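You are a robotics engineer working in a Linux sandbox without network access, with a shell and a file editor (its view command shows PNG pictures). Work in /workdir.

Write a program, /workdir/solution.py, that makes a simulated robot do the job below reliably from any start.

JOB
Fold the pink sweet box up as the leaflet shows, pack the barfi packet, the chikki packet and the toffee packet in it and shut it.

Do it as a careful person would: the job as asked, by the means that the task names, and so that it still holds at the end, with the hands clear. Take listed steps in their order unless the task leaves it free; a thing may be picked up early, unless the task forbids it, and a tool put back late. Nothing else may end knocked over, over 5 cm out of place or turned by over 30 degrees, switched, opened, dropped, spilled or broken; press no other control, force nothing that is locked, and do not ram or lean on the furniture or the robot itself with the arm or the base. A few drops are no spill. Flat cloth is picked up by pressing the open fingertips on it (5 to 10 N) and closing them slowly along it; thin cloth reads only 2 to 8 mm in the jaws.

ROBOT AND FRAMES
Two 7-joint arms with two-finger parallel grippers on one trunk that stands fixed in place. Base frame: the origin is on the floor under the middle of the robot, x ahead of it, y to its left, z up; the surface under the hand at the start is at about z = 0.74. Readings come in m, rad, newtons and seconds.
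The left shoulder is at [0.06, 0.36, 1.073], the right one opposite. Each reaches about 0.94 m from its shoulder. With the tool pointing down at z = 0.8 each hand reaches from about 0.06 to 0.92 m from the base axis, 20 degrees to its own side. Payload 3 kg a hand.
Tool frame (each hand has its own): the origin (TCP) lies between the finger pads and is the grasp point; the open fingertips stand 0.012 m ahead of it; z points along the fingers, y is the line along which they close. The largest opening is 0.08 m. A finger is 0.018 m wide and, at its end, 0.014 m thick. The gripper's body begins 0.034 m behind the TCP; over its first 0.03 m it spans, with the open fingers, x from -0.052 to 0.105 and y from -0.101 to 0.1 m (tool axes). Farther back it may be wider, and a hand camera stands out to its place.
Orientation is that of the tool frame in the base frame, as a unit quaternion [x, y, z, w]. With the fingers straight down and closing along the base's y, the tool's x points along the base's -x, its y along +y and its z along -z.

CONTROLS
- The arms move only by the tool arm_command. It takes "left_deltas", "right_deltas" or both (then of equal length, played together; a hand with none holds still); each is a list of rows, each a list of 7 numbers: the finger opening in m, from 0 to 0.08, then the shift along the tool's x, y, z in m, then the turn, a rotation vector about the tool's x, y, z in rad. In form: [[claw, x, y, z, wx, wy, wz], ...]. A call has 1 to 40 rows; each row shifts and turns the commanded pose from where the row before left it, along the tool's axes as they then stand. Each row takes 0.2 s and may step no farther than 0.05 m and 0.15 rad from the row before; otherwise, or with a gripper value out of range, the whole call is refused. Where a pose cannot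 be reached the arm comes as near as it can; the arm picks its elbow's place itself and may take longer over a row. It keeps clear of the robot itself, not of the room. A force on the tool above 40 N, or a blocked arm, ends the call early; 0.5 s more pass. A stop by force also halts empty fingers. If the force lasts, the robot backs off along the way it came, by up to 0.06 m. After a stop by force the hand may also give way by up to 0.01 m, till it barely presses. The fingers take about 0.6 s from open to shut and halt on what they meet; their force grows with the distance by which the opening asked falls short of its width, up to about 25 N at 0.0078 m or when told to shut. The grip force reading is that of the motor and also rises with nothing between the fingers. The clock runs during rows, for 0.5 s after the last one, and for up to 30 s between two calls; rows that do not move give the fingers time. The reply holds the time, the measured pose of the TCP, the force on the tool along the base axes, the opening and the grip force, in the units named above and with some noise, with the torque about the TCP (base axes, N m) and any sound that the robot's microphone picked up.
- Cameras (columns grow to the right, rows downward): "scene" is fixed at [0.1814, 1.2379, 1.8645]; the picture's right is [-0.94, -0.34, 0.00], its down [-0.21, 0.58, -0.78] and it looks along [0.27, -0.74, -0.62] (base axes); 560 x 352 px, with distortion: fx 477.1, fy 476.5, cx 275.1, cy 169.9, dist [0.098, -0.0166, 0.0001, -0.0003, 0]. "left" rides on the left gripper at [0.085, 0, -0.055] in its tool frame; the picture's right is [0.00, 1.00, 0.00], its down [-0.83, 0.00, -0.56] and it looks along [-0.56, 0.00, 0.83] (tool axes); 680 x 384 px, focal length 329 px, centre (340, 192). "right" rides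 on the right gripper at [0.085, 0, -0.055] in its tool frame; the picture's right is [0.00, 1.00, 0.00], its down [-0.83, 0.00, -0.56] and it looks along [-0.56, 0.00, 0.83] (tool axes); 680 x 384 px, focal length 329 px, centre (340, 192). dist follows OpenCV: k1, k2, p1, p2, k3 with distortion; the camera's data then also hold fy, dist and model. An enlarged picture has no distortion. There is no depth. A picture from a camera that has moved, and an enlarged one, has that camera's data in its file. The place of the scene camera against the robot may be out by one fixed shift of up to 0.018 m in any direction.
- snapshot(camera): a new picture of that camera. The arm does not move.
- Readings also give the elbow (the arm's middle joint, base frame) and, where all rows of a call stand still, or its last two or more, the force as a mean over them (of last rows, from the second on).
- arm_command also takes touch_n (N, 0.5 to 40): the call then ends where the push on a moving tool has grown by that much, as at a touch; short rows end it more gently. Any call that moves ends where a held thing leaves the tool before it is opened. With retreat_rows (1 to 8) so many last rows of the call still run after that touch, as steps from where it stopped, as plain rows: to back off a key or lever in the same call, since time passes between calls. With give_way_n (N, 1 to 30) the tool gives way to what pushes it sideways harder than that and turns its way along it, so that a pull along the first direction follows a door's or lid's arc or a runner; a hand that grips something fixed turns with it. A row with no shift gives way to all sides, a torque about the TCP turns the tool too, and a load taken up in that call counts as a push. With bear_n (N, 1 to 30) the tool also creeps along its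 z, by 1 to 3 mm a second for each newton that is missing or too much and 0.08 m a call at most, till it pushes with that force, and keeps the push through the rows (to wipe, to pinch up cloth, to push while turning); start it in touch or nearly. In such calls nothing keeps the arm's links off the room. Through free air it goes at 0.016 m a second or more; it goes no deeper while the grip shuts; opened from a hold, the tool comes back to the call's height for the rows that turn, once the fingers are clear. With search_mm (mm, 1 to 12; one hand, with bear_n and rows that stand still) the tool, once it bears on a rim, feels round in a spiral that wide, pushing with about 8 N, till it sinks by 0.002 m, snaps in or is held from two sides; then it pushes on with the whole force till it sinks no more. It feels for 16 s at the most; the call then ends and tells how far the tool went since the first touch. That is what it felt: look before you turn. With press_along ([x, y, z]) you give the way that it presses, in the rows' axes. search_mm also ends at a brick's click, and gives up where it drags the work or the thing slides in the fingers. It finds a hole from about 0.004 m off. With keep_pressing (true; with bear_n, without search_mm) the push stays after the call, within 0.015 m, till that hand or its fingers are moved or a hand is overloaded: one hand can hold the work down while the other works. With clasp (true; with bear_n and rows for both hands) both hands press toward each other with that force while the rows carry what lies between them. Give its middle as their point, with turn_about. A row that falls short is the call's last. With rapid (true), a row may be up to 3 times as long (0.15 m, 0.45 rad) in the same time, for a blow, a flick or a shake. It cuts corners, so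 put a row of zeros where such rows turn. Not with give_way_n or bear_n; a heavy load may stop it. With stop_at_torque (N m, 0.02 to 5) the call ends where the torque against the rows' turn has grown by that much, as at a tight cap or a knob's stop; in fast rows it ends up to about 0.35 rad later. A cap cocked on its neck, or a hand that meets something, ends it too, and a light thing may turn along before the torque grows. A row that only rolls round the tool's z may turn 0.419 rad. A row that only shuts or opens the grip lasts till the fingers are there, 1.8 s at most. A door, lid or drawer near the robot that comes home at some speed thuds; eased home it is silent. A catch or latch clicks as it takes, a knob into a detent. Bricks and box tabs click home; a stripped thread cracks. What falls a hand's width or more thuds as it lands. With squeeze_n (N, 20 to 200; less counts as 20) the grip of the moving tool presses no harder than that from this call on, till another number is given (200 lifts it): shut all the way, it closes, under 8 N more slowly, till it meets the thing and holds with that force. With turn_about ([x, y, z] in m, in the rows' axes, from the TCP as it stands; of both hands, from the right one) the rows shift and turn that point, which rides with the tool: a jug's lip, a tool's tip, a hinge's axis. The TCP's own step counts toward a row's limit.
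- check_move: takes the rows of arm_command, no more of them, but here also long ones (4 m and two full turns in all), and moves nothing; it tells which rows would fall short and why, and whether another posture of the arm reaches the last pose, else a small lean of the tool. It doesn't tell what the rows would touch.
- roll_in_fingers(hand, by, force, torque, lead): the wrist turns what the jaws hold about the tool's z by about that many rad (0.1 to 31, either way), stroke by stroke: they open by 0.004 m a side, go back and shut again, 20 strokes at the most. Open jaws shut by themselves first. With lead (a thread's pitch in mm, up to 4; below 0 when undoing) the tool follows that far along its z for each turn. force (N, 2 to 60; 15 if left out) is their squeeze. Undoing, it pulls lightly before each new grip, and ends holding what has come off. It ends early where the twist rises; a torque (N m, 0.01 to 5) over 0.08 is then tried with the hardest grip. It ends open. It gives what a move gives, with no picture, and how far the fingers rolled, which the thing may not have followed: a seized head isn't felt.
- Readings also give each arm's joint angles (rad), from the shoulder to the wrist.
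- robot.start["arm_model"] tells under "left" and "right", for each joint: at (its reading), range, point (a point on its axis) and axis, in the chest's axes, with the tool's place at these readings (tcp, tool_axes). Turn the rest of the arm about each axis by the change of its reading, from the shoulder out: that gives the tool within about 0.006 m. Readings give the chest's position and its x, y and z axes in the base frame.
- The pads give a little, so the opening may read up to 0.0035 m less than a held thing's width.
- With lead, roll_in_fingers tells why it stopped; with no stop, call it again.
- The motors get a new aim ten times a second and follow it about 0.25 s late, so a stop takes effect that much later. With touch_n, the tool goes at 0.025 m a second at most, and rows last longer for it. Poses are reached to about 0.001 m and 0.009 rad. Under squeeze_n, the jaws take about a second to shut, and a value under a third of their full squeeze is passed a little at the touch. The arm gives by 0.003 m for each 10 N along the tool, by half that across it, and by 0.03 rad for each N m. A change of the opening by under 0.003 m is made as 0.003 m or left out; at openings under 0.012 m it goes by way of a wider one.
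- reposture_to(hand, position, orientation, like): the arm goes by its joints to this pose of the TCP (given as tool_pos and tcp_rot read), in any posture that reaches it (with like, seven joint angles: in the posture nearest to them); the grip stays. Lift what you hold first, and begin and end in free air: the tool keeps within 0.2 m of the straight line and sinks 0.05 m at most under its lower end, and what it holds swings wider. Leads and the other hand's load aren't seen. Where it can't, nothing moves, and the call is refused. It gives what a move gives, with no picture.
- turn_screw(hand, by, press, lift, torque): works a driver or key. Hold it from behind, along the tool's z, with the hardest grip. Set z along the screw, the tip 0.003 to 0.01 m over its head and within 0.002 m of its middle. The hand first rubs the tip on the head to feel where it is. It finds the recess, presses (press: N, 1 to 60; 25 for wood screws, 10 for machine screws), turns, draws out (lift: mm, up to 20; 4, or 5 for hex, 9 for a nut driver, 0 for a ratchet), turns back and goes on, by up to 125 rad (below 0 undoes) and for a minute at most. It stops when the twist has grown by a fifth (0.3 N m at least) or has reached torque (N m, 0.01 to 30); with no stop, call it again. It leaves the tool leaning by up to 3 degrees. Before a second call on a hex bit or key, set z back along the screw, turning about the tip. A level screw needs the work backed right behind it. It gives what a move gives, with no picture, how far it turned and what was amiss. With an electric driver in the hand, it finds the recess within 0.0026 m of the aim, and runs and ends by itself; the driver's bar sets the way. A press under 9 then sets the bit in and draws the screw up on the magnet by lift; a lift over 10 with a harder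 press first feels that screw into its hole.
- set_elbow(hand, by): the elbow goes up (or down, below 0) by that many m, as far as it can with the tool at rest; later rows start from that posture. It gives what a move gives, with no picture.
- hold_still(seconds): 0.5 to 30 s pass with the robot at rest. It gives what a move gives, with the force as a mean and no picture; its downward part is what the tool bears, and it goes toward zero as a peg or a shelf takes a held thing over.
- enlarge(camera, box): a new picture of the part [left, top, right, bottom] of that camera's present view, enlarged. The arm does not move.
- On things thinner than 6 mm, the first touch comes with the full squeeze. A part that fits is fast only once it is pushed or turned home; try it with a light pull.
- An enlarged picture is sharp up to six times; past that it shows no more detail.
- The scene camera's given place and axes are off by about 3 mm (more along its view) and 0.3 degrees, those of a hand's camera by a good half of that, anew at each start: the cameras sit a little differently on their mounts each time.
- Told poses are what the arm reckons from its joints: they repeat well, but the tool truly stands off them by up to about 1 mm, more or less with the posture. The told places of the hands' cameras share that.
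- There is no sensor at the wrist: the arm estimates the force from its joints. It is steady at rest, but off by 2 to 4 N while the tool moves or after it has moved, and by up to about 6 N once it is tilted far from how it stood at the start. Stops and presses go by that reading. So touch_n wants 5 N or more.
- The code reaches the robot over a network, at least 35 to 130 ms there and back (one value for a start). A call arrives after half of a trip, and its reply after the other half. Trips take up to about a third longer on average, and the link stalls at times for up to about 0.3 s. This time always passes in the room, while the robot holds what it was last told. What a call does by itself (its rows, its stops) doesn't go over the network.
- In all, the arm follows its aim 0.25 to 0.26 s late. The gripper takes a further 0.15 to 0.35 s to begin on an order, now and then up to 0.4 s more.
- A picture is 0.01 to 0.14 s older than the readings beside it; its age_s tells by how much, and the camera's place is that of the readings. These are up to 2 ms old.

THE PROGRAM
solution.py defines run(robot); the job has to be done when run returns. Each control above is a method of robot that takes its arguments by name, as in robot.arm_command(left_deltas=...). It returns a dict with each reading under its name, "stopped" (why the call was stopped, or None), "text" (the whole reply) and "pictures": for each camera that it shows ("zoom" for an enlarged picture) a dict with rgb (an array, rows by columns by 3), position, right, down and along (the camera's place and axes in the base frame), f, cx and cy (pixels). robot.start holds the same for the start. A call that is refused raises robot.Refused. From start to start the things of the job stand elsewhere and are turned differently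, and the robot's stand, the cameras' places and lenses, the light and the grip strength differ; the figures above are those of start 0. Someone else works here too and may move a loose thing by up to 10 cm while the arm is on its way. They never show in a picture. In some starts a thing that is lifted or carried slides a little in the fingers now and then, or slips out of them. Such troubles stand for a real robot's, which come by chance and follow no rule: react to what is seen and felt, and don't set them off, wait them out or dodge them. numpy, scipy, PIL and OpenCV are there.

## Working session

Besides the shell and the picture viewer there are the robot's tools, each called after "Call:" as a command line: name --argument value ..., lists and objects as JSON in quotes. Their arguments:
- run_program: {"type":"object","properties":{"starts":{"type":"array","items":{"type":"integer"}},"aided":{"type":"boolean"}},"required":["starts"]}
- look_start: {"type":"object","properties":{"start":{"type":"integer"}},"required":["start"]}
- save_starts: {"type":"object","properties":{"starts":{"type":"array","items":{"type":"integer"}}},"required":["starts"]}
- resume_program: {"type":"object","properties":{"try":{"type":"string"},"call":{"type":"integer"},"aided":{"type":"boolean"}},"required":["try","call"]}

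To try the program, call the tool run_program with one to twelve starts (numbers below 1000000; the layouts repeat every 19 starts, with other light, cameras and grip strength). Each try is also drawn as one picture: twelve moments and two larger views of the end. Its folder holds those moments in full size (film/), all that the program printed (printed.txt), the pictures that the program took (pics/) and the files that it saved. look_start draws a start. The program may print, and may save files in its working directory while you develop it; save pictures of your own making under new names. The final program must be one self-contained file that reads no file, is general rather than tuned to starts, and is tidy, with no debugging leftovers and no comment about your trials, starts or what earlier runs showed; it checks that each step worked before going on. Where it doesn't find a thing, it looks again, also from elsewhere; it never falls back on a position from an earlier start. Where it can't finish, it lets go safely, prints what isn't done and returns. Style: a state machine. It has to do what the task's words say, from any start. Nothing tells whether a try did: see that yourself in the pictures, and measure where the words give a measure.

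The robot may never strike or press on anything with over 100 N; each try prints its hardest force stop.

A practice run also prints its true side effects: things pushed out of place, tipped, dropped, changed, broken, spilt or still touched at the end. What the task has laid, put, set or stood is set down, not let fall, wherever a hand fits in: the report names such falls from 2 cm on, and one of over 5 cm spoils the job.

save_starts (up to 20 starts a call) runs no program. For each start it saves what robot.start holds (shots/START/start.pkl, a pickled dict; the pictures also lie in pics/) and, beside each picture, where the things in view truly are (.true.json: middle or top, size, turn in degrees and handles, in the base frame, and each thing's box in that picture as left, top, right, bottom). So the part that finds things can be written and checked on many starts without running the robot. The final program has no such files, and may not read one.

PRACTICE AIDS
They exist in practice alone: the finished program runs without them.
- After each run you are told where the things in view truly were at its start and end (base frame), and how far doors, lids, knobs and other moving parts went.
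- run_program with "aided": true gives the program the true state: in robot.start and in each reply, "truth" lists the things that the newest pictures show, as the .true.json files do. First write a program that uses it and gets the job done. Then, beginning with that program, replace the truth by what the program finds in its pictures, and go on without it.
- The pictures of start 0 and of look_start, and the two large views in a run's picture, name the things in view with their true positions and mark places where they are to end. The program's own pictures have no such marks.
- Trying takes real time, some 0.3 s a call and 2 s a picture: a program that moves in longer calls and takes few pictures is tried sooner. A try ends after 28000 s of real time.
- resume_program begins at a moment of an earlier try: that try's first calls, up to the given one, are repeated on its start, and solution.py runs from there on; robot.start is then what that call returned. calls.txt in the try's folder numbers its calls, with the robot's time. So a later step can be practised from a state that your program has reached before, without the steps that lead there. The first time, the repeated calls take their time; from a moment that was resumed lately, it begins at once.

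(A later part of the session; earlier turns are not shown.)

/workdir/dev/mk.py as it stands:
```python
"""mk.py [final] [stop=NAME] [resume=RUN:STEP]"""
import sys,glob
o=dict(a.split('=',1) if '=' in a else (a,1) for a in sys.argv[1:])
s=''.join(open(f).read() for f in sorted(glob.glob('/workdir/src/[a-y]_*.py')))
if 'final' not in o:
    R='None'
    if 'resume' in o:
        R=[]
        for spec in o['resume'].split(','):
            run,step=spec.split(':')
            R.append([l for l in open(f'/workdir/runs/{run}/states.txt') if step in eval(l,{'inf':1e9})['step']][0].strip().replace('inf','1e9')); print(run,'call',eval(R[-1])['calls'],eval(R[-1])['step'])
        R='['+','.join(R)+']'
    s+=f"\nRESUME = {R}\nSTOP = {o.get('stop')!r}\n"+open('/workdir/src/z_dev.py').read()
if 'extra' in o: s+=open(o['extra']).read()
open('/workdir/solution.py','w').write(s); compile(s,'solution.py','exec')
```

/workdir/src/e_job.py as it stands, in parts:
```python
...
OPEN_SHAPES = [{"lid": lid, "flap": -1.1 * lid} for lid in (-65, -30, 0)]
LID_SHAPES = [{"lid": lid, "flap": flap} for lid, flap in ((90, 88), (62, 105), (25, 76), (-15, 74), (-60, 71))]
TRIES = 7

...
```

```bash
cd /workdir && cp -r src dev/src_062 && python3 - <<'E'
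import re
p='src/e_job.py'
s=open(p).read()
s=s.replace('''LID_SHAPES = [{"lid": lid, "flap": flap} for lid, flap in ((90, 88), (62, 105), (25, 76), (-15, 74), (-60, 71))]''','''LID_SHAPES = [{"lid": lid, "flap": flap}
              for lid, flap in ((90, 88), (75, 101), (60, 105), (25, 76), (-15, 74), (-60, 71))]''')
open(p,'w').write(s)
E
python3 dev/mk.py final && wc solution.py && cat src/a_model.py src/b_arms.py
```

```text
 1522  9021 72466 solution.py
"""Fold a roll-end tuck-top box from its flat blank, pack three packets and shut it.

Lengths are in mm and angles in degrees. The box frame has its origin on the table under
the middle of the box's floor, u toward the lid, v to the left and z up. A side is +1 for
left and -1 for right, both for the box's parts and for the hands.
"""
import re
from collections import namedtuple
from contextlib import suppress
from enum import Enum

import cv2
import numpy as np
from scipy.spatial.transform import Rotation

LEFT, RIGHT = 1, -1
NAME = {LEFT: "left", RIGHT: "right"}
U, V, Z = np.eye(3)


class Failed(Exception):
    """A step cannot be done."""


# ---------------------------------------------------------------- geometry

def sin(a):
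    return np.sin(np.radians(a))


def cos(a):
    return np.cos(np.radians(a))


def vec(*values):
    return np.array(values, float)


def turn(axis, angle=1.0):
    return Rotation.from_rotvec(np.asarray(axis, float) * angle, degrees=True).as_matrix()


def turn_of(R):
    return Rotation.from_matrix(R).as_rotvec(degrees=True)


def tilt(R, toward, angle):
    """Lean the wrist toward a level direction."""
    return turn(np.cross(Z, toward), angle) @ R


def facing(azimuth, lean_u=0.0, lean_v=0.0):
    """Fingers down, the camera on the side of the azimuth, the wrist leaning along u and v."""
    return turn((-lean_v, lean_u, 0)) @ turn(Z, azimuth + 180) @ np.diag([-1.0, 1.0, -1.0])


# ---------------------------------------------------------------- the box

HALF_CARD = 1.4
HINGE_U, EAR_V, WALL_V = 54.0, 90.0, 93.3
RIM_Z, LID_LENGTH = 72.4, 104.7


def blank_panels():
    """name: (parent, point on the hinge, hinge axis, outline on the flat blank)"""
    def rectangle(u0, u1, v0, v1):
        return [(u0, v0), (u1, v0), (u1, v1), (u0, v1)]

    notch = [(-124.4 + 11 * sin(a), 11 * cos(a)) for a in range(0, 181, 45)]
    flap = [(229.7, 77), (274, 77), (288, 71), (294, 57)]
    ear = [(57, 90), (122.3, 90), (120.8, 115), (106.2, 139.5), (61, 139.5), (57, 135.5)]
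    inner = [(51, 171.1), (48, 239.3), (39, 239.3), (37, 242.5), (20, 242.5), (18, 239.3)]
    wing = [(127, 82.2), (131, 97), (136, 107), (147, 122), (158, 133), (172, 143.3),
            (200, 143.3), (223, 82.2)]
    panels = {
        "floor": (None, (0, 0), U, rectangle(-54, 54, -93.3, 93.3)),
        "front": ("floor", (-54, 0), V, [(-54, -90), (-54, 90), (-124.4, 90), *notch, (-124.4, -90)]),
        "back": ("floor", (54, 0), -V, rectangle(54, 125, -90, 90)),
        "lid": ("back", (125, 0), -V, rectangle(125, 229.7, -82.5, 82.5)),
        "flap": ("lid", (229.7, 0), -V, flap + [(u, -v) for u, v in flap[::-1]]),
    }
    for side, name in NAME.items():
        for part, parent, outline in (
                ("front ear", "front", [(-u, v) for u, v in ear]),
                ("back ear", "back", ear),
                ("outer wall", "floor", rectangle(-55.5, 55.5, 93.3, 164.2)),
                ("wall top", f"{name} outer wall", rectangle(-55.5, 55.5, 164.2, 171.1)),
                ("inner wall", f"{name} wall top", inner + [(-u, v) for u, v in inner[::-1]]),
                ("wing", "lid", wing)):
            panels[f"{name} {part}"] = (parent, (0, side * outline[0][1]), side * U,
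                                        [(u, side * v) for u, v in outline])
    return panels


PANELS = blank_panels()
HINGES = list(PANELS)[1:]


class Box:
    """Where the box stands and how far each of its creases is folded."""

    def __init__(self, origin, yaw, angles=None):
        self.origin, self.yaw = np.array(origin, float), float(yaw)
        self.angles = dict(angles or dict.fromkeys(HINGES, 0.0))
        self.axes = turn(Z, yaw)

    def placed(self, x, y, yaw):
        return Box((x, y, self.origin[2]), yaw, self.angles)

    def folded(self, angles):
        return Box(self.origin, self.yaw, {**self.angles, **angles})

    def to_base(self, p):
        return self.origin + np.asarray(p, float) @ self.axes.T

    def from_base(self, p):
        return (np.asarray(p, float) - self.origin) @ self.axes

    def frames(self):
        """For each panel, the turn and shift from the flat blank to the base frame."""
        frames = {"floor": (self.axes, self.origin + HALF_CARD * Z)}
        for name in HINGES:
            parent, point, axis, _ = PANELS[name]
            R0, t0 = frames[parent]
            R, p = turn(axis, self.angles[name]), vec(*point, 0)
            frames[name] = (R0 @ R, R0 @ (p - R @ p) + t0)
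        return tuple(np.array(x) for x in zip(*frames.values()))


# ---------------------------------------------------------------- the arms

WORK_MIDDLE, SHOULDER = (520, 100, 740), {LEFT: (60, 360), RIGHT: (60, -360)}
TIP, PALM, WRIST = (0, 0, 12), (0, 0, -35.6), (0, 0, -210)
FINGER = 13.5
POSTURE = {LEFT: [-0.6, 0.3, 0.45, 2.1, 0, 0.85, -1.6], RIGHT: [0.1, 0.4, 0.6, 1.9, 0, 0.85, -0.9]}
CAMERA, CAMERA_PITCH = (85, 0, -55), 34


def pose(p, R, opening=None, point=TIP):
    """The tool pose that puts a point of the hand at p; opening None leaves the jaws alone."""
    return np.asarray(p, float) - R @ point, R, opening


def camera_pose(eye, azimuth, pitch):
    """The hand camera at eye, looking pitch degrees off straight down, away from the azimuth."""
    R = tilt(facing(azimuth), vec(cos(azimuth), sin(azimuth), 0), pitch - CAMERA_PITCH)
    return pose(eye, R, 80, CAMERA)


def hand_blocks(opening):
    """Blocks round a hand's fingers, body, camera and wrist, in its tool frame."""
    blocks = [[(-54, 34), (-104, 104), (-100, -32)], [(30, 107), (-24, 24), (-92, -38)],
              [(-50, 50), (-50, 50), (-280, -100)]]
    for way in (1, -1):
        blocks += [[(-12, 12), sorted(way * (opening / 2 + vec(-3, wide))), depth]
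                   for wide, depth in ((17, (-8, 16)), (29, (-34, -8)))]
    return np.array(blocks, float)


class Arms:
    """Moves the hands to poses given in the frame of self.box."""

    def __init__(self, robot):
        self.robot, self.reply = robot, robot.start
        self.box = Box(WORK_MIDDLE, 0)
        self.aim = {side: self.measured(side) for side in NAME}
        self.opening = {side: min(self.width(side), 80) for side in NAME}
        self.doubt = dict.fromkeys(NAME, (0, 0))
        self.sounds, self.carrying = "", False

    def reading(self, side, name):
        return np.array(self.reply[f"{NAME[side]}_{name}"])

    def measured(self, side):
        return (1000 * self.reading(side, "tool_pos"),
                Rotation.from_quat(self.reading(side, "tcp_rot")).as_matrix())

    def width(self, side):
        return 1000 * float(self.reading(side, "gripper_width"))

    def force(self, side):
        return self.reading(side, "force") @ self.box.axes

    def torque(self, side):
        return self.reading(side, "ft_torque") @ self.box.axes

    def where(self, side, point=TIP):
        p, R = self.measured(side)
        return self.box.from_base(p + R @ point)

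    def aimed(self, side):
        p, R = self.aim[side]
        return self.box.from_base(p), self.box.axes.T @ R

    def stretch(self, side, p):
        """The level distance of a point from this arm's shoulder."""
        return np.linalg.norm(self.box.to_base(p)[:2] - SHOULDER[side])

    def accept(self, reply):
        self.reply = reply
        self.sounds += str(reply.get("heard") or "")

    def wait(self, seconds):
        self.accept(self.robot.hold_still(seconds=seconds))

    def raise_elbow(self, side):
        self.accept(self.robot.set_elbow(hand=NAME[side], by=0.2))

    def reposture(self, side, p, R):
        """Go by the joints to this pose in the working posture, if there is a way."""
        p, R = self.box.to_base(p), self.box.axes @ R
        with suppress(self.robot.Refused):
            self.accept(self.robot.reposture_to(
                hand=NAME[side], position=(p / 1000).tolist(), like=POSTURE[side],
                orientation=Rotation.from_matrix(R).as_quat().tolist()))
            self.aim[side] = p, R

    def settle(self, side):
        if np.abs(self.reading(side, "joint angles") - POSTURE[side])[[0, 2]].max() > 0.35:
            self.reposture(side, *self.aimed(side))

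    def subdivide(self, paths, step, swing):
        """Base-frame paths of equal length, cut into rows short enough for the robot."""
        rows = {side: [(*self.aim[side], self.opening[side])] for side in paths}
        for targets in zip(*paths.values()):
            legs = [(rows[side], p - rows[side][-1][0], g, turn_of(rows[side][-1][1].T @ R))
                    for side, (p, R, g) in zip(paths, targets)]
            count = max(max(1, np.linalg.norm(shift) / step, np.linalg.norm(twist) / swing)
                        for _, shift, _, twist in legs)
            count = int(np.ceil(count - 1e-6))
            for row, shift, g, twist in legs:
                p, R, last = row[-1]
                row += [(p + shift * k / count, R @ turn(twist, k / count), last if g is None else g)
                        for k in range(1, count + 1)]
        return rows

    def play(self, paths, step=40, swing=7.5, back_off=True, **options):
        """Play base-frame paths together; tells whether a touch asked for ended the move."""
        while any(paths.values()):
            rows = self.subdivide(paths, step, swing)
            paths = {side: row[41:] for side, row in rows.items()}
            deltas = {f"{NAME[side]}_deltas": [
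                [float(x) for x in (g / 1000, *((p - p0) @ R0 / 1000), *np.radians(turn_of(R0.T @ R)))]
                for (p0, R0, _), (p, R, g) in zip(row, row[1:41])] for side, row in rows.items()}
            self.accept(self.robot.arm_command(**deltas, **options))
            stopped = self.reply["stopped"] or ""
            touched = "as was asked" in stopped
            done = int(next(iter(re.findall(r"row (\d+)", stopped)), 1))
            if "left the tool" in stopped and not self.carrying:
                paths = {side: row[done:] for side, row in rows.items()}
                for side, row in rows.items():
                    self.aim[side], self.opening[side] = self.measured(side), row[done][2]
                    self.doubt[side] = 1, 1
                continue
            for side, row in rows.items():
                p, R, self.opening[side] = row[:41][-1]
                self.aim[side] = p, R
                if (stopped and not touched) or f"{NAME[side]} hand out of reach" in self.reply["text"]:
                    self.aim[side], self.doubt[side] = self.measured(side), (1, 1)
                elif touched or "bear_n" in options:
                    self.aim[side], self.doubt[side] = (self.measured(side)[0], R), (1, self.doubt[side][1])
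            if touched:
                return True
            if "blocked" in stopped and back_off:
                self.play({side: [(p, R, None) for p, R, _ in row[:done][-5:][::-1]]
                           for side, row in rows.items()}, step, swing, False)
            if stopped:
                raise Failed(f"a move was stopped: {stopped}")
        return False

    def move_both(self, paths, **options):
        return self.play({side: [(self.box.to_base(p), self.box.axes @ R, g) for p, R, g in path]
                          for side, path in paths.items()}, **options)

    def move(self, side, *path, **options):
        return self.move_both({side: path}, **options)

    def travel(self, side, *path, **options):
        """A move that ends in free air, where the reading shows what the robot's own aim is."""
        self.move(side, *path, **options)
        (p, R), (q, Q) = self.aim[side], self.measured(side)
        shift, twist = q - p, turn_of(Q @ R.T)
        share = np.maximum(self.doubt[side], (np.linalg.norm(shift) > 3.5, np.linalg.norm(twist) > 1.1))
        self.aim[side] = p + share[0] * shift, turn(twist, share[1]) @ R
        self.doubt[side] = share / (1 + share)

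    def nudge(self, side, shift, opening=None, step=3, **options):
        p, R = self.aimed(side)
        return self.move(side, (p + shift, R, opening), step=step, **options)

    def set_jaws(self, side, opening, **options):
        self.nudge(side, 0, opening, **options)

    def put_down(self, side):
        self.carrying = False
        self.set_jaws(side, self.width(side) + 6, squeeze_n=200)
        self.wait(0.5)

    def rise(self, side, z):
        p, R = self.aimed(side)
        self.travel(side, (p + Z * max(5, z - self.where(side)[2]), R, None), step=20)

    def yielding(self, side, force):
        """The shift of the aim that brings the force on the hand nearer to this one."""
        excess = self.force(side) - force
        return excess / (3.5, 3, 2.5) + U * excess[2] * 0.08

    def bear_down(self, side, newtons, rounds=3):
        """Shift the aim till the hand pushes straight down with this force."""
        for k in range(rounds):
            if k and np.abs(self.force(side) - newtons * Z).max() < 2:
                break
            self.nudge(side, self.yielding(side, newtons * Z))

    def palm_press(self, side, across, sideways, down, R, rounds):
        """Roll the palm to the turn R and press in short steps till both forces are felt."""
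        for _ in range(rounds):
            p, Q = self.aimed(side)
            shift = np.clip(self.yielding(side, (sideways + 2) * across + (down + 3) * Z), -2.5, 2.5)
            self.move(side, pose(p + Q @ PALM + shift, R, None, PALM), step=4)
            if self.force(side) @ across > sideways and self.force(side)[2] > down:
                break

    def press_on(self, side, u, v, R, newtons, opening=80):
        """Set the fingertips down on flat card and bear on it."""
        p = vec(u, v, 2 * HALF_CARD)
        self.travel(side, pose(p + 100 * Z, R, opening), pose(p + 9 * Z, R), step=30)
        if not self.nudge(side, -20 * Z, touch_n=5):
            raise Failed("there was no card under the fingers")
        self.bear_down(side, newtons)

    def lookout(self, side, out=200, z=230):
        """A pose beside the box, clear of it, from which the hand's camera sees it."""
        square = self.box.axes.T
        return pose(square @ vec(10, out * side, z), square @ facing(90 * side, 0, 10 * side), 80)
```

```bash
cd /workdir && cat src/c_vision.py
```

```text
# ---------------------------------------------------------------- vision

class Picture:
    """A hand camera's picture; mount is the camera's offset (mm) and turn on its bracket."""

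    def __init__(self, data, mount=np.zeros(6), hands=()):
        self.rgb = cv2.GaussianBlur(data["rgb"].astype(np.float32), (0, 0), 0.7)
        self.size = vec(*self.rgb.shape[1::-1])
        self.focal, self.centre = data["f"], vec(data["cx"], data["cy"]) - 0.5
        self.told = (1000 * np.array(data["position"]),
                     np.array([data["right"], data["down"], data["along"]]))
        self.hands = hands
        self.remount(mount)
        r, g, b = cv2.split(self.rgb)
        light, magenta = r + g + b + 30, np.minimum(r + b - 2 * g, r - g)
        overexposed = np.clip((r - 240) / 14, 0, 1)
        pink = np.clip(((1 + overexposed) * magenta / light - 0.025) / 0.04, 0, 1)
        self.layers = np.dstack([light, magenta, pink])

    def remount(self, mount):
        position, axes = self.told
        self.position, self.axes = position + mount[:3] @ axes, turn(mount[3:]) @ axes

    def project(self, points):
        q = (points - self.position) @ self.axes.T
        return self.centre + self.focal * q[..., :2] / np.maximum(q[..., 2:], 1)

    def on_level(self, pixels, z):
        """Where the rays through these pixels meet a level plane."""
        rays = np.insert((pixels - self.centre) / self.focal, 2, 1, axis=-1) @ self.axes
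        return self.position + rays * (z - self.position[2]) / np.minimum(rays[..., 2:], -1e-3)

    def shows(self, points, margin=4):
        """Which points lie within the picture and are not hidden by a hand."""
        pixels = self.project(points)
        seen = ((pixels > margin) & (pixels < self.size - margin)).all(-1)
        for tcp, R, blocks in self.hands:
            start = (self.position - tcp) @ R
            rays = (points - self.position) @ R + 1e-9
            for block in blocks:
                a, b = (block[:, 0] - start) / rays, (block[:, 1] - start) / rays
                enter, leave = np.minimum(a, b).max(-1), np.maximum(a, b).min(-1)
                seen &= ~((enter < leave) & (enter > 0) & (enter < 1))
        return seen

    def sample(self, pixels, image=None):
        xy = pixels.reshape(-1, pixels.shape[-2], 2).astype(np.float32)
        image = self.layers if image is None else image
        values = cv2.remap(image, xy, None, cv2.INTER_LINEAR, borderMode=cv2.BORDER_REPLICATE)
        return values.reshape(pixels.shape[:-1] + image.shape[2:])

    def card_edges(self, pixels, normals, reach):
        """Along each normal: how far off the clearest edge of pink card is, and how clear."""
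        steps = np.arange(-reach - 2.5, reach + 2.6, 0.5)
        light, magenta, pink = np.moveaxis(
            self.sample(pixels[:, None] + normals[:, None] * steps[:, None]), -1, 0)
        inside, outside = slice(2, -6), slice(6, -2)
        total = light[:, inside] + light[:, outside]
        hue = (magenta[:, inside] - magenta[:, outside]) / total / 0.025
        shade = np.abs(light[:, inside] - light[:, outside]) / total / 0.12
        return best_peaks(np.maximum(hue, shade) * pink[:, :-8], steps[4:-4], reach)


def best_peaks(response, steps, reach):
    """In each row the place and height of the best peak, near ones being preferred."""
    before, middle, after = response[:, :-2], response[:, 1:-1], response[:, 2:]
    worth = np.tanh(middle) * (1 - 0.4 * np.abs(steps[1:-1]) / reach)
    worth[(middle < before) | (middle < after)] = 0
    best = np.arange(len(worth)), worth.argmax(1)
    bend = np.maximum(2 * middle[best] - before[best] - after[best], 1e-6)
    fine = np.clip((after[best] - before[best]) / bend / 2, -0.5, 0.5)
    return steps[1:-1][best[1]] + fine / 2, np.minimum(middle[best], 1) * (worth[best] > 0)


def least_squares_step(pixels_at, x, normals, offsets, weights, prior, spread):
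    """One Gauss-Newton step that moves outline pixels along their normals onto found edges."""
    here = pixels_at(x)
    J = np.array([((pixels_at(x + 0.01 * e) - here) * normals).sum(1) / 0.01
                  for e in np.eye(len(x))]).T
    A = (J.T * weights) @ J + np.diag(spread ** -2.0)
    return x + np.linalg.solve(A, (J.T * weights) @ offsets + (prior - x) / spread ** 2)


class Card:
    """Points on the outlines and faces of the panels, to compare a box with a picture."""

    GRID_ZERO = vec(130, 250)

    def __init__(self):
        edges, faces = [], []
        self.masks = np.zeros((len(PANELS), 500, 430), np.uint8)
        for i, (_, point, axis, outline) in enumerate(PANELS.values()):
            corners = np.array(outline, float)
            cv2.fillPoly(self.masks[i], [np.round(corners + self.GRID_ZERO).astype(np.int32)], 1)
            way = np.sign(cv2.contourArea(corners.astype(np.float32), True))
            for a, b in zip(corners, np.roll(corners, -1, 0)):
                length = np.linalg.norm(b - a)
                along, count = (b - a) / length, max(1, round(length / 6))
                for p in a + np.outer(np.arange(count) + 0.5, b - a) / count:
                    edges.append((i, *p, 0, way * along[1], -way * along[0], 0, self.crease(i, p)))
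            core = cv2.erode(self.masks[i], np.ones((9, 9), np.uint8))[::12, ::12]
            faces += [(i, *(p * 12 - self.GRID_ZERO), 0) for p in np.argwhere(core)[:, ::-1]]
        edges, faces = np.array(edges), np.array(faces)
        self.edge_panel, self.edge_point = edges[:, 0].astype(int), edges[:, 1:4]
        self.edge_out, self.edge_crease = edges[:, 4:7], edges[:, 7].astype(int)
        self.face_panel, self.face_point = faces[:, 0].astype(int), faces[:, 1:]

    @staticmethod
    def crease(panel, p):
        """Number of the panel whose hinge runs through this outline point; 0 on a cut edge."""
        for k, (name, (parent, _, _, outline)) in enumerate(PANELS.items()):
            if parent and list(PANELS)[panel] in (name, parent):
                other = outline if k != panel else PANELS[parent][3]
                if cv2.pointPolygonTest(np.float32(other), tuple(p), True) > -0.6:
                    return k
        return 0

    @staticmethod
    def place(frames, panel, points):
        return np.einsum("nij,nj->ni", frames[0][panel], points) + frames[1][panel]

    def visible(self, frames, picture, panel, points):
        """The points on the face that is turned to the camera, and which of them it sees."""
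        R, t = frames
        eye = np.einsum("kji,kj->ki", R, picture.position - t)
        points = points + np.outer(np.sign(eye[panel, 2]) * HALF_CARD, Z)
        world = self.place(frames, panel, points)
        local = (world - t[:, None]) @ R
        face = (np.sign(eye[:, 2]) * HALF_CARD)[:, None]
        share = (face - local[..., 2]) / (eye[:, 2:] - local[..., 2] + 1e-9)
        hit = local[..., :2] + share[..., None] * (eye[:, None, :2] - local[..., :2])
        cell = np.clip(np.round(hit + self.GRID_ZERO), 0, (429, 499)).astype(int)
        covered = self.masks[np.arange(len(R))[:, None], cell[..., 1], cell[..., 0]] > 0
        return points, ~(covered & (share > 0.003) & (share < 1)).any(0) & picture.shows(world)

    def outline(self, box, picture):
        """The visible outline: panels, points on them, pixels, outward normals and weights."""
        frames, panel = box.frames(), self.edge_panel
        bend = np.abs([0, *box.angles.values()])[self.edge_crease]
        mitred = self.edge_point + self.edge_out * HALF_CARD * sin(bend)[:, None]
        points, seen = self.visible(frames, picture, panel, mitred)
        pixels, inward, along = (picture.project(self.place(frames, panel, points + step))
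                                 for step in (0, -self.edge_out, np.cross(Z, self.edge_out)))
        normals = (along - pixels)[:, ::-1] * (1, -1)
        length = np.linalg.norm(normals, axis=1) + 1e-9
        depth = ((pixels - inward) * normals).sum(1) / length
        normals *= (np.sign(depth) / length)[:, None]
        weights = np.where(self.edge_crease, 0.4, 1) * np.minimum(length, 1)
        keep = seen & (np.abs(depth) > 0.12) & ((bend > 35) | (self.edge_crease == 0))
        return panel[keep], points[keep], pixels[keep], normals[keep], weights[keep]

    def faces(self, box, picture):
        frames = box.frames()
        points, seen = self.visible(frames, picture, self.face_panel, self.face_point)
        return self.place(frames, self.face_panel, points)[seen]

    def evidence(self, box, picture):
        """How much of the picture speaks for this box, and the share of its outline found."""
        _, _, pixels, normals, weights = self.outline(box, picture)
        faces = self.faces(box, picture)
        if len(pixels) < 10 or len(faces) < 10:
            return 0.0, 0.0
        found = picture.card_edges(pixels, normals, 1.5)[1] @ weights
        not_pink = (1 - picture.sample(picture.project(faces))[:, 2]).sum()
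        return found - 0.3 * weights.sum() - 0.7 * not_pink, found / weights.sum()

    def edge_offsets(self, box, picture, reach):
        panel, points, pixels, normals, weights = self.outline(box, picture)
        if len(pixels) < 10:
            return panel, points, normals, 0 * weights, 0 * weights
        offsets, clear = picture.card_edges(pixels, normals, reach)
        return panel, points, normals, offsets, 0.5 * weights * clear ** 2 / (1 + (3 * offsets / reach) ** 2)

    def refine(self, box, picture, loose, reaches=(8, 6, 4, 3, 2, 2)):
        """Fit the box's place, and its creases within their spreads, to the picture's edges."""
        def build(x):
            return box.placed(*x[:3]).folded(dict(zip(loose, x[3:])))

        x = prior = vec(*box.origin[:2], box.yaw, *(box.angles[name] for name in loose))
        for reach in reaches:
            panel, points, *found = self.edge_offsets(build(x), picture, reach)
            x = least_squares_step(
                lambda y: picture.project(self.place(build(y).frames(), panel, points)),
                x, *found, prior, vec(10, 10, 5, *loose.values()))
        return build(x)

    def scan(self, box, picture, creases, low, high):
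        """The common fold of these creases that suits the picture best."""
        return max((box.folded(dict.fromkeys(creases, a)) for a in np.arange(low, high + 1, 2.5)),
                   key=lambda b: self.evidence(b, picture)[0])

    def track(self, box, picture, creases, span):
        """Fit a box that stands about right; the creases named may be anywhere in the span."""
        if box.angles["right inner wall"] > 45:
            loose, swinging = dict.fromkeys(("lid", "flap", "left wing", "right wing"), 3), ("lid",)
        else:
            loose, swinging = {name: 3 for name in HINGES if "wall" not in name}, ("back", "front")
        box = self.refine(box, picture, loose)
        for name in swinging:
            angle = box.angles[name]
            if abs(angle) > 10 and name not in creases:
                box = self.scan(box, picture, [name], min(angle, 92) - 20, min(angle + 20, 92))
        if creases:
            box = self.scan(box, picture, creases, *span)
        return self.refine(box, picture, loose, (6, 4, 3, 2, 2))

    def locate(self, box, picture, creases=(), span=None, shapes=({},), shift=110, swing=32):
        """The box as the picture shows it, moved or not, and the share of its outline found."""
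        guesses = [box.folded(shape) for shape in shapes]
        found = [self.track(b, picture, creases, span) for b in guesses]
        if max(self.evidence(b, picture)[1] for b in found) < 0.7:
            found += [self.track(b, picture, creases, span)
                      for guess in guesses for b in self.search(guess, picture, shift, swing)]
        best = max(found, key=lambda b: self.evidence(b, picture)[0])
        return best, self.evidence(best, picture)[1]

    def search(self, box, picture, shift, swing):
        """Places near the box's own at which its faces best cover what is pink."""
        faces = box.from_base(self.place(box.frames(), self.face_panel, self.face_point))[::5]
        pink = cv2.GaussianBlur(picture.layers[..., 2], (0, 0), 3)
        pink[[0, -1]] = pink[:, [0, -1]] = 0.6
        steps = np.arange(-shift, shift + 1, 7.0)
        origins = box.origin + np.stack(np.meshgrid(steps, steps, 0), -1).reshape(-1, 3)
        ranked = []
        for yaw in box.yaw + np.arange(-swing, swing + 1, 4.0):
            points = origins[:, None] + faces @ turn(Z, yaw).T
            cover = picture.sample(picture.project(points), pink).mean(1)
            ranked += [(cover[i], *origins[i, :2], yaw) for i in np.argsort(cover)[-12:]]
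        places = []
        for _, *place in sorted(ranked, reverse=True):
            if len(places) < 6 and all(np.abs(np.subtract(place, p) * (1, 1, 2)).max() > 12 for p in places):
                places.append(place)
        return [box.placed(*place) for place in places]

    def calibrate(self, box, views):
        """From (side, picture) views of the flat blank: its place and both cameras' mounts."""
        def build(x):
            mounts = {LEFT: x[4:10], RIGHT: x[10:]}
            for side, picture in views:
                picture.remount(mounts[side])
            return Box(x[:3], x[3]), mounts

        def pixels_at(x):
            frames = build(x)[0].frames()
            return np.vstack([picture.project(self.place(frames, *edges[:2]))
                              for (_, picture), edges in zip(views, found)])

        x = prior = vec(*box.origin, box.yaw, *np.zeros(12))
        spread = vec(20, 20, 0.8, 5, *2 * [1.6, 1.6, 3.5, 0.18, 0.18, 0.18])
        for reach in (10, 8, 6, 4, 3, 2, 2):
            found = [self.edge_offsets(build(x)[0], picture, reach) for _, picture in views]
            normals, offsets, weights = (np.concatenate([f[k] for f in found]) for k in (2, 3, 4))
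            x = least_squares_step(pixels_at, x, normals, offsets, 0.4 * weights, prior, spread)
        return build(x)


def plan_grid(x0, x1, y0, y1, z, cell):
    return np.stack(np.meshgrid(np.arange(x0, x1, cell), np.arange(y0, y1, cell), z), -1)[:, :, 0]


def pink_middle(picture, z):
    """The middle of the largest pink patch on the table, or None."""
    grid = plan_grid(200, 1000, -500, 700, z, 4)
    pink = (picture.sample(picture.project(grid))[..., 2] > 0.7) & picture.shows(grid)
    count, labels, stats, _ = cv2.connectedComponentsWithStats(pink.astype(np.uint8))
    if count > 1 and stats[1:, cv2.CC_STAT_AREA].max() > 2000:
        return grid[labels == 1 + stats[1:, cv2.CC_STAT_AREA].argmax()].mean(0)
    return None


def leaflet_foot(picture, blank_faces, y0, y1):
    """The least x of the leaflet standing behind the blank, between y0 and y1."""
    x, _, z = blank_faces.mean(0)
    grid = plan_grid(x + 60, x + 600, y0 - 300, y1 + 100, z, 4)
    light, _, pink = np.moveaxis(picture.sample(picture.project(grid)), -1, 0)
    card_light = np.median(picture.sample(picture.project(blank_faces))[:, 0])
    paper = ((light > 0.9 * card_light) & (pink < 0.7) & picture.shows(grid)).astype(np.uint8)
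    paper = cv2.morphologyEx(paper, cv2.MORPH_OPEN, np.ones((3, 3)))
    paper = cv2.morphologyEx(paper, cv2.MORPH_CLOSE, np.ones((3, 3)))
    count, labels, stats, _ = cv2.connectedComponentsWithStats(paper)
    sheet = np.isin(labels, [k for k in range(1, count) if stats[k, cv2.CC_STAT_AREA] > 600])
    sheet &= (grid[..., 1] > y0) & (grid[..., 1] < y1)
    return grid[sheet][:, 0].min() if sheet.any() else np.inf


class Packet:
    """A flat packet with a coloured wrapper; a place is its top's middle and its yaw."""

    THICK, LABEL = 16.0, vec(0.93, 0.816, 0)

    def __init__(self, name, length, width, colour):
        self.name, self.length, self.width, self.colour = name, length, width, colour

    def wrapper(self, picture):
        """Per pixel: the wrapper's colour, from about 0 to 1, and how white it is."""
        return np.dstack([self.colour(*cv2.split(picture.rgb), picture.layers[..., 0]), picture.rgb.min(2) + 10])

    def guess(self, picture, middle, reach):
        """The place round this middle where a rim of the packet's size and colour lies."""
        x, y, z = middle
        grid = plan_grid(x - reach, x + reach, y - reach, y + reach, z, 2)
        colour, light = np.moveaxis(picture.sample(picture.project(grid), self.wrapper(picture)), -1, 0)
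        shown = picture.shows(grid)
        colour = np.float32(np.clip(colour, 0, 1) * shown)
        label = np.float32(np.clip(2 * light / np.median(light) - 2, 0, 1) * shown)
        offsets, best = plan_grid(-76, 77, -76, 77, 0, 2), (-np.inf, None)
        for yaw in range(0, 180, 5):
            beyond = (np.abs(offsets @ turn(Z, yaw))[..., :2] - (self.length / 2, self.width / 2)).max(-1)
            rim, around, inside = (np.float32(m) / m.sum() for m in (
                (beyond > -6) & (beyond < 2), (beyond > 8) & (beyond < 16), beyond < -6))
            coloured = cv2.filter2D(colour, -1, rim - around, borderType=cv2.BORDER_CONSTANT)
            labelled = cv2.filter2D(label, -1, inside - around, borderType=cv2.BORDER_CONSTANT)
            score = coloured * (1 + np.maximum(labelled, 0))
            if score.max() > best[0]:
                best = score.max(), vec(*grid.reshape(-1, 3)[score.argmax()], yaw)
        return best[1]

    def outline(self, place, picture):
        """Points of the silhouette and the label's border, their outward ways, which are which."""
        eye = (picture.position - place[:3]) @ turn(Z, place[3])
        points, outward = [], []
        half = vec(self.length / 2, self.width / 2, 0)
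        for out, along in ((U, V), (-U, V), (V, U), (-V, U)):
            low = -self.THICK * Z * ((eye - out * half) @ out > 0)
            for k in np.linspace(-0.8, 0.8, round(half @ along / 3)):
                p = (out + k * along) * half
                points += [p + low, p * self.LABEL]
                outward += [out, out]
        return np.array(points), np.array(outward), np.arange(len(points)) % 2 == 1

    def fit(self, picture, place):
        """The place fitted to the picture's edges, and the share of the outline found."""
        def world(x, local):
            return x[:3] + local @ turn(Z, x[3]).T

        image, x = self.wrapper(picture), place
        face = picture.project(world(x, plan_grid(-35, 36, -14, 15, 0, 7)))
        label_up = np.median(picture.sample(face, image)[..., 0]) < 0.15
        for reach in (16, 12, 9, 6, 4, 3, 2):
            points, outward, on_label = (a[::1 if label_up else 2] for a in self.outline(x, picture))
            pixels, along = (picture.project(world(x, points + d)) for d in (0, np.cross(Z, outward)))
            normals = (along - pixels)[:, ::-1] * (-1, 1)
            normals /= np.linalg.norm(normals, axis=1, keepdims=True) + 1e-9
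            steps = np.arange(-reach - 1, reach + 1.1, 0.5)
            colour, light = np.moveaxis(
                picture.sample(pixels[:, None] + normals[:, None] * steps[:, None], image), -1, 0)
            darker = (light[:, :-2] - light[:, 2:]) / light.max(1, keepdims=True) / 0.12
            rim = np.clip(3 * np.roll(colour, -4, 1)[:, 1:-1] + 0.5, 0, 1)
            paler = (colour[:, :-2] - colour[:, 2:]) / 0.15 * np.clip(3 * colour[:, :-2] + 0.5, 0, 1)
            offsets, clear = best_peaks(np.where(on_label[:, None], darker * rim, paler), steps[1:-1], reach)
            shown = picture.shows(world(x, points))
            weights = shown * np.where(on_label, 1, 0.1) * clear ** 2 / (1 + (3 * offsets / reach) ** 2)
            x = least_squares_step(lambda y: picture.project(world(y, points)), x, normals, offsets,
                                   weights, place, vec(15, 15, 15, 8))
        return x, ((clear > 0.3) & shown).mean()

    def spot(self, picture, middle, reach):
        return self.fit(picture, self.guess(picture, middle, reach))


def green(r, g, b, light):
    return 7 * np.minimum(g - r, g - b) / light - 0.1


def orange(r, g, b, light):
    """Deeper in colour than wood, or, where it shines, of a hue between wood and pink."""
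    deep = 4 * np.min([r - b, 3 * (r - g), 4 * (g - b)], 0) - light
    return np.maximum(deep, 14 * np.minimum(r - 2 * g + b, g - b - 0.3 * (r - g))) / light


def blue(r, g, b, light):
    return 7 * np.minimum(b - r, b - g) / light


PACKETS = Packet("barfi", 105, 54, green), Packet("chikki", 110, 46, orange), Packet("toffee", 95, 50, blue)
```

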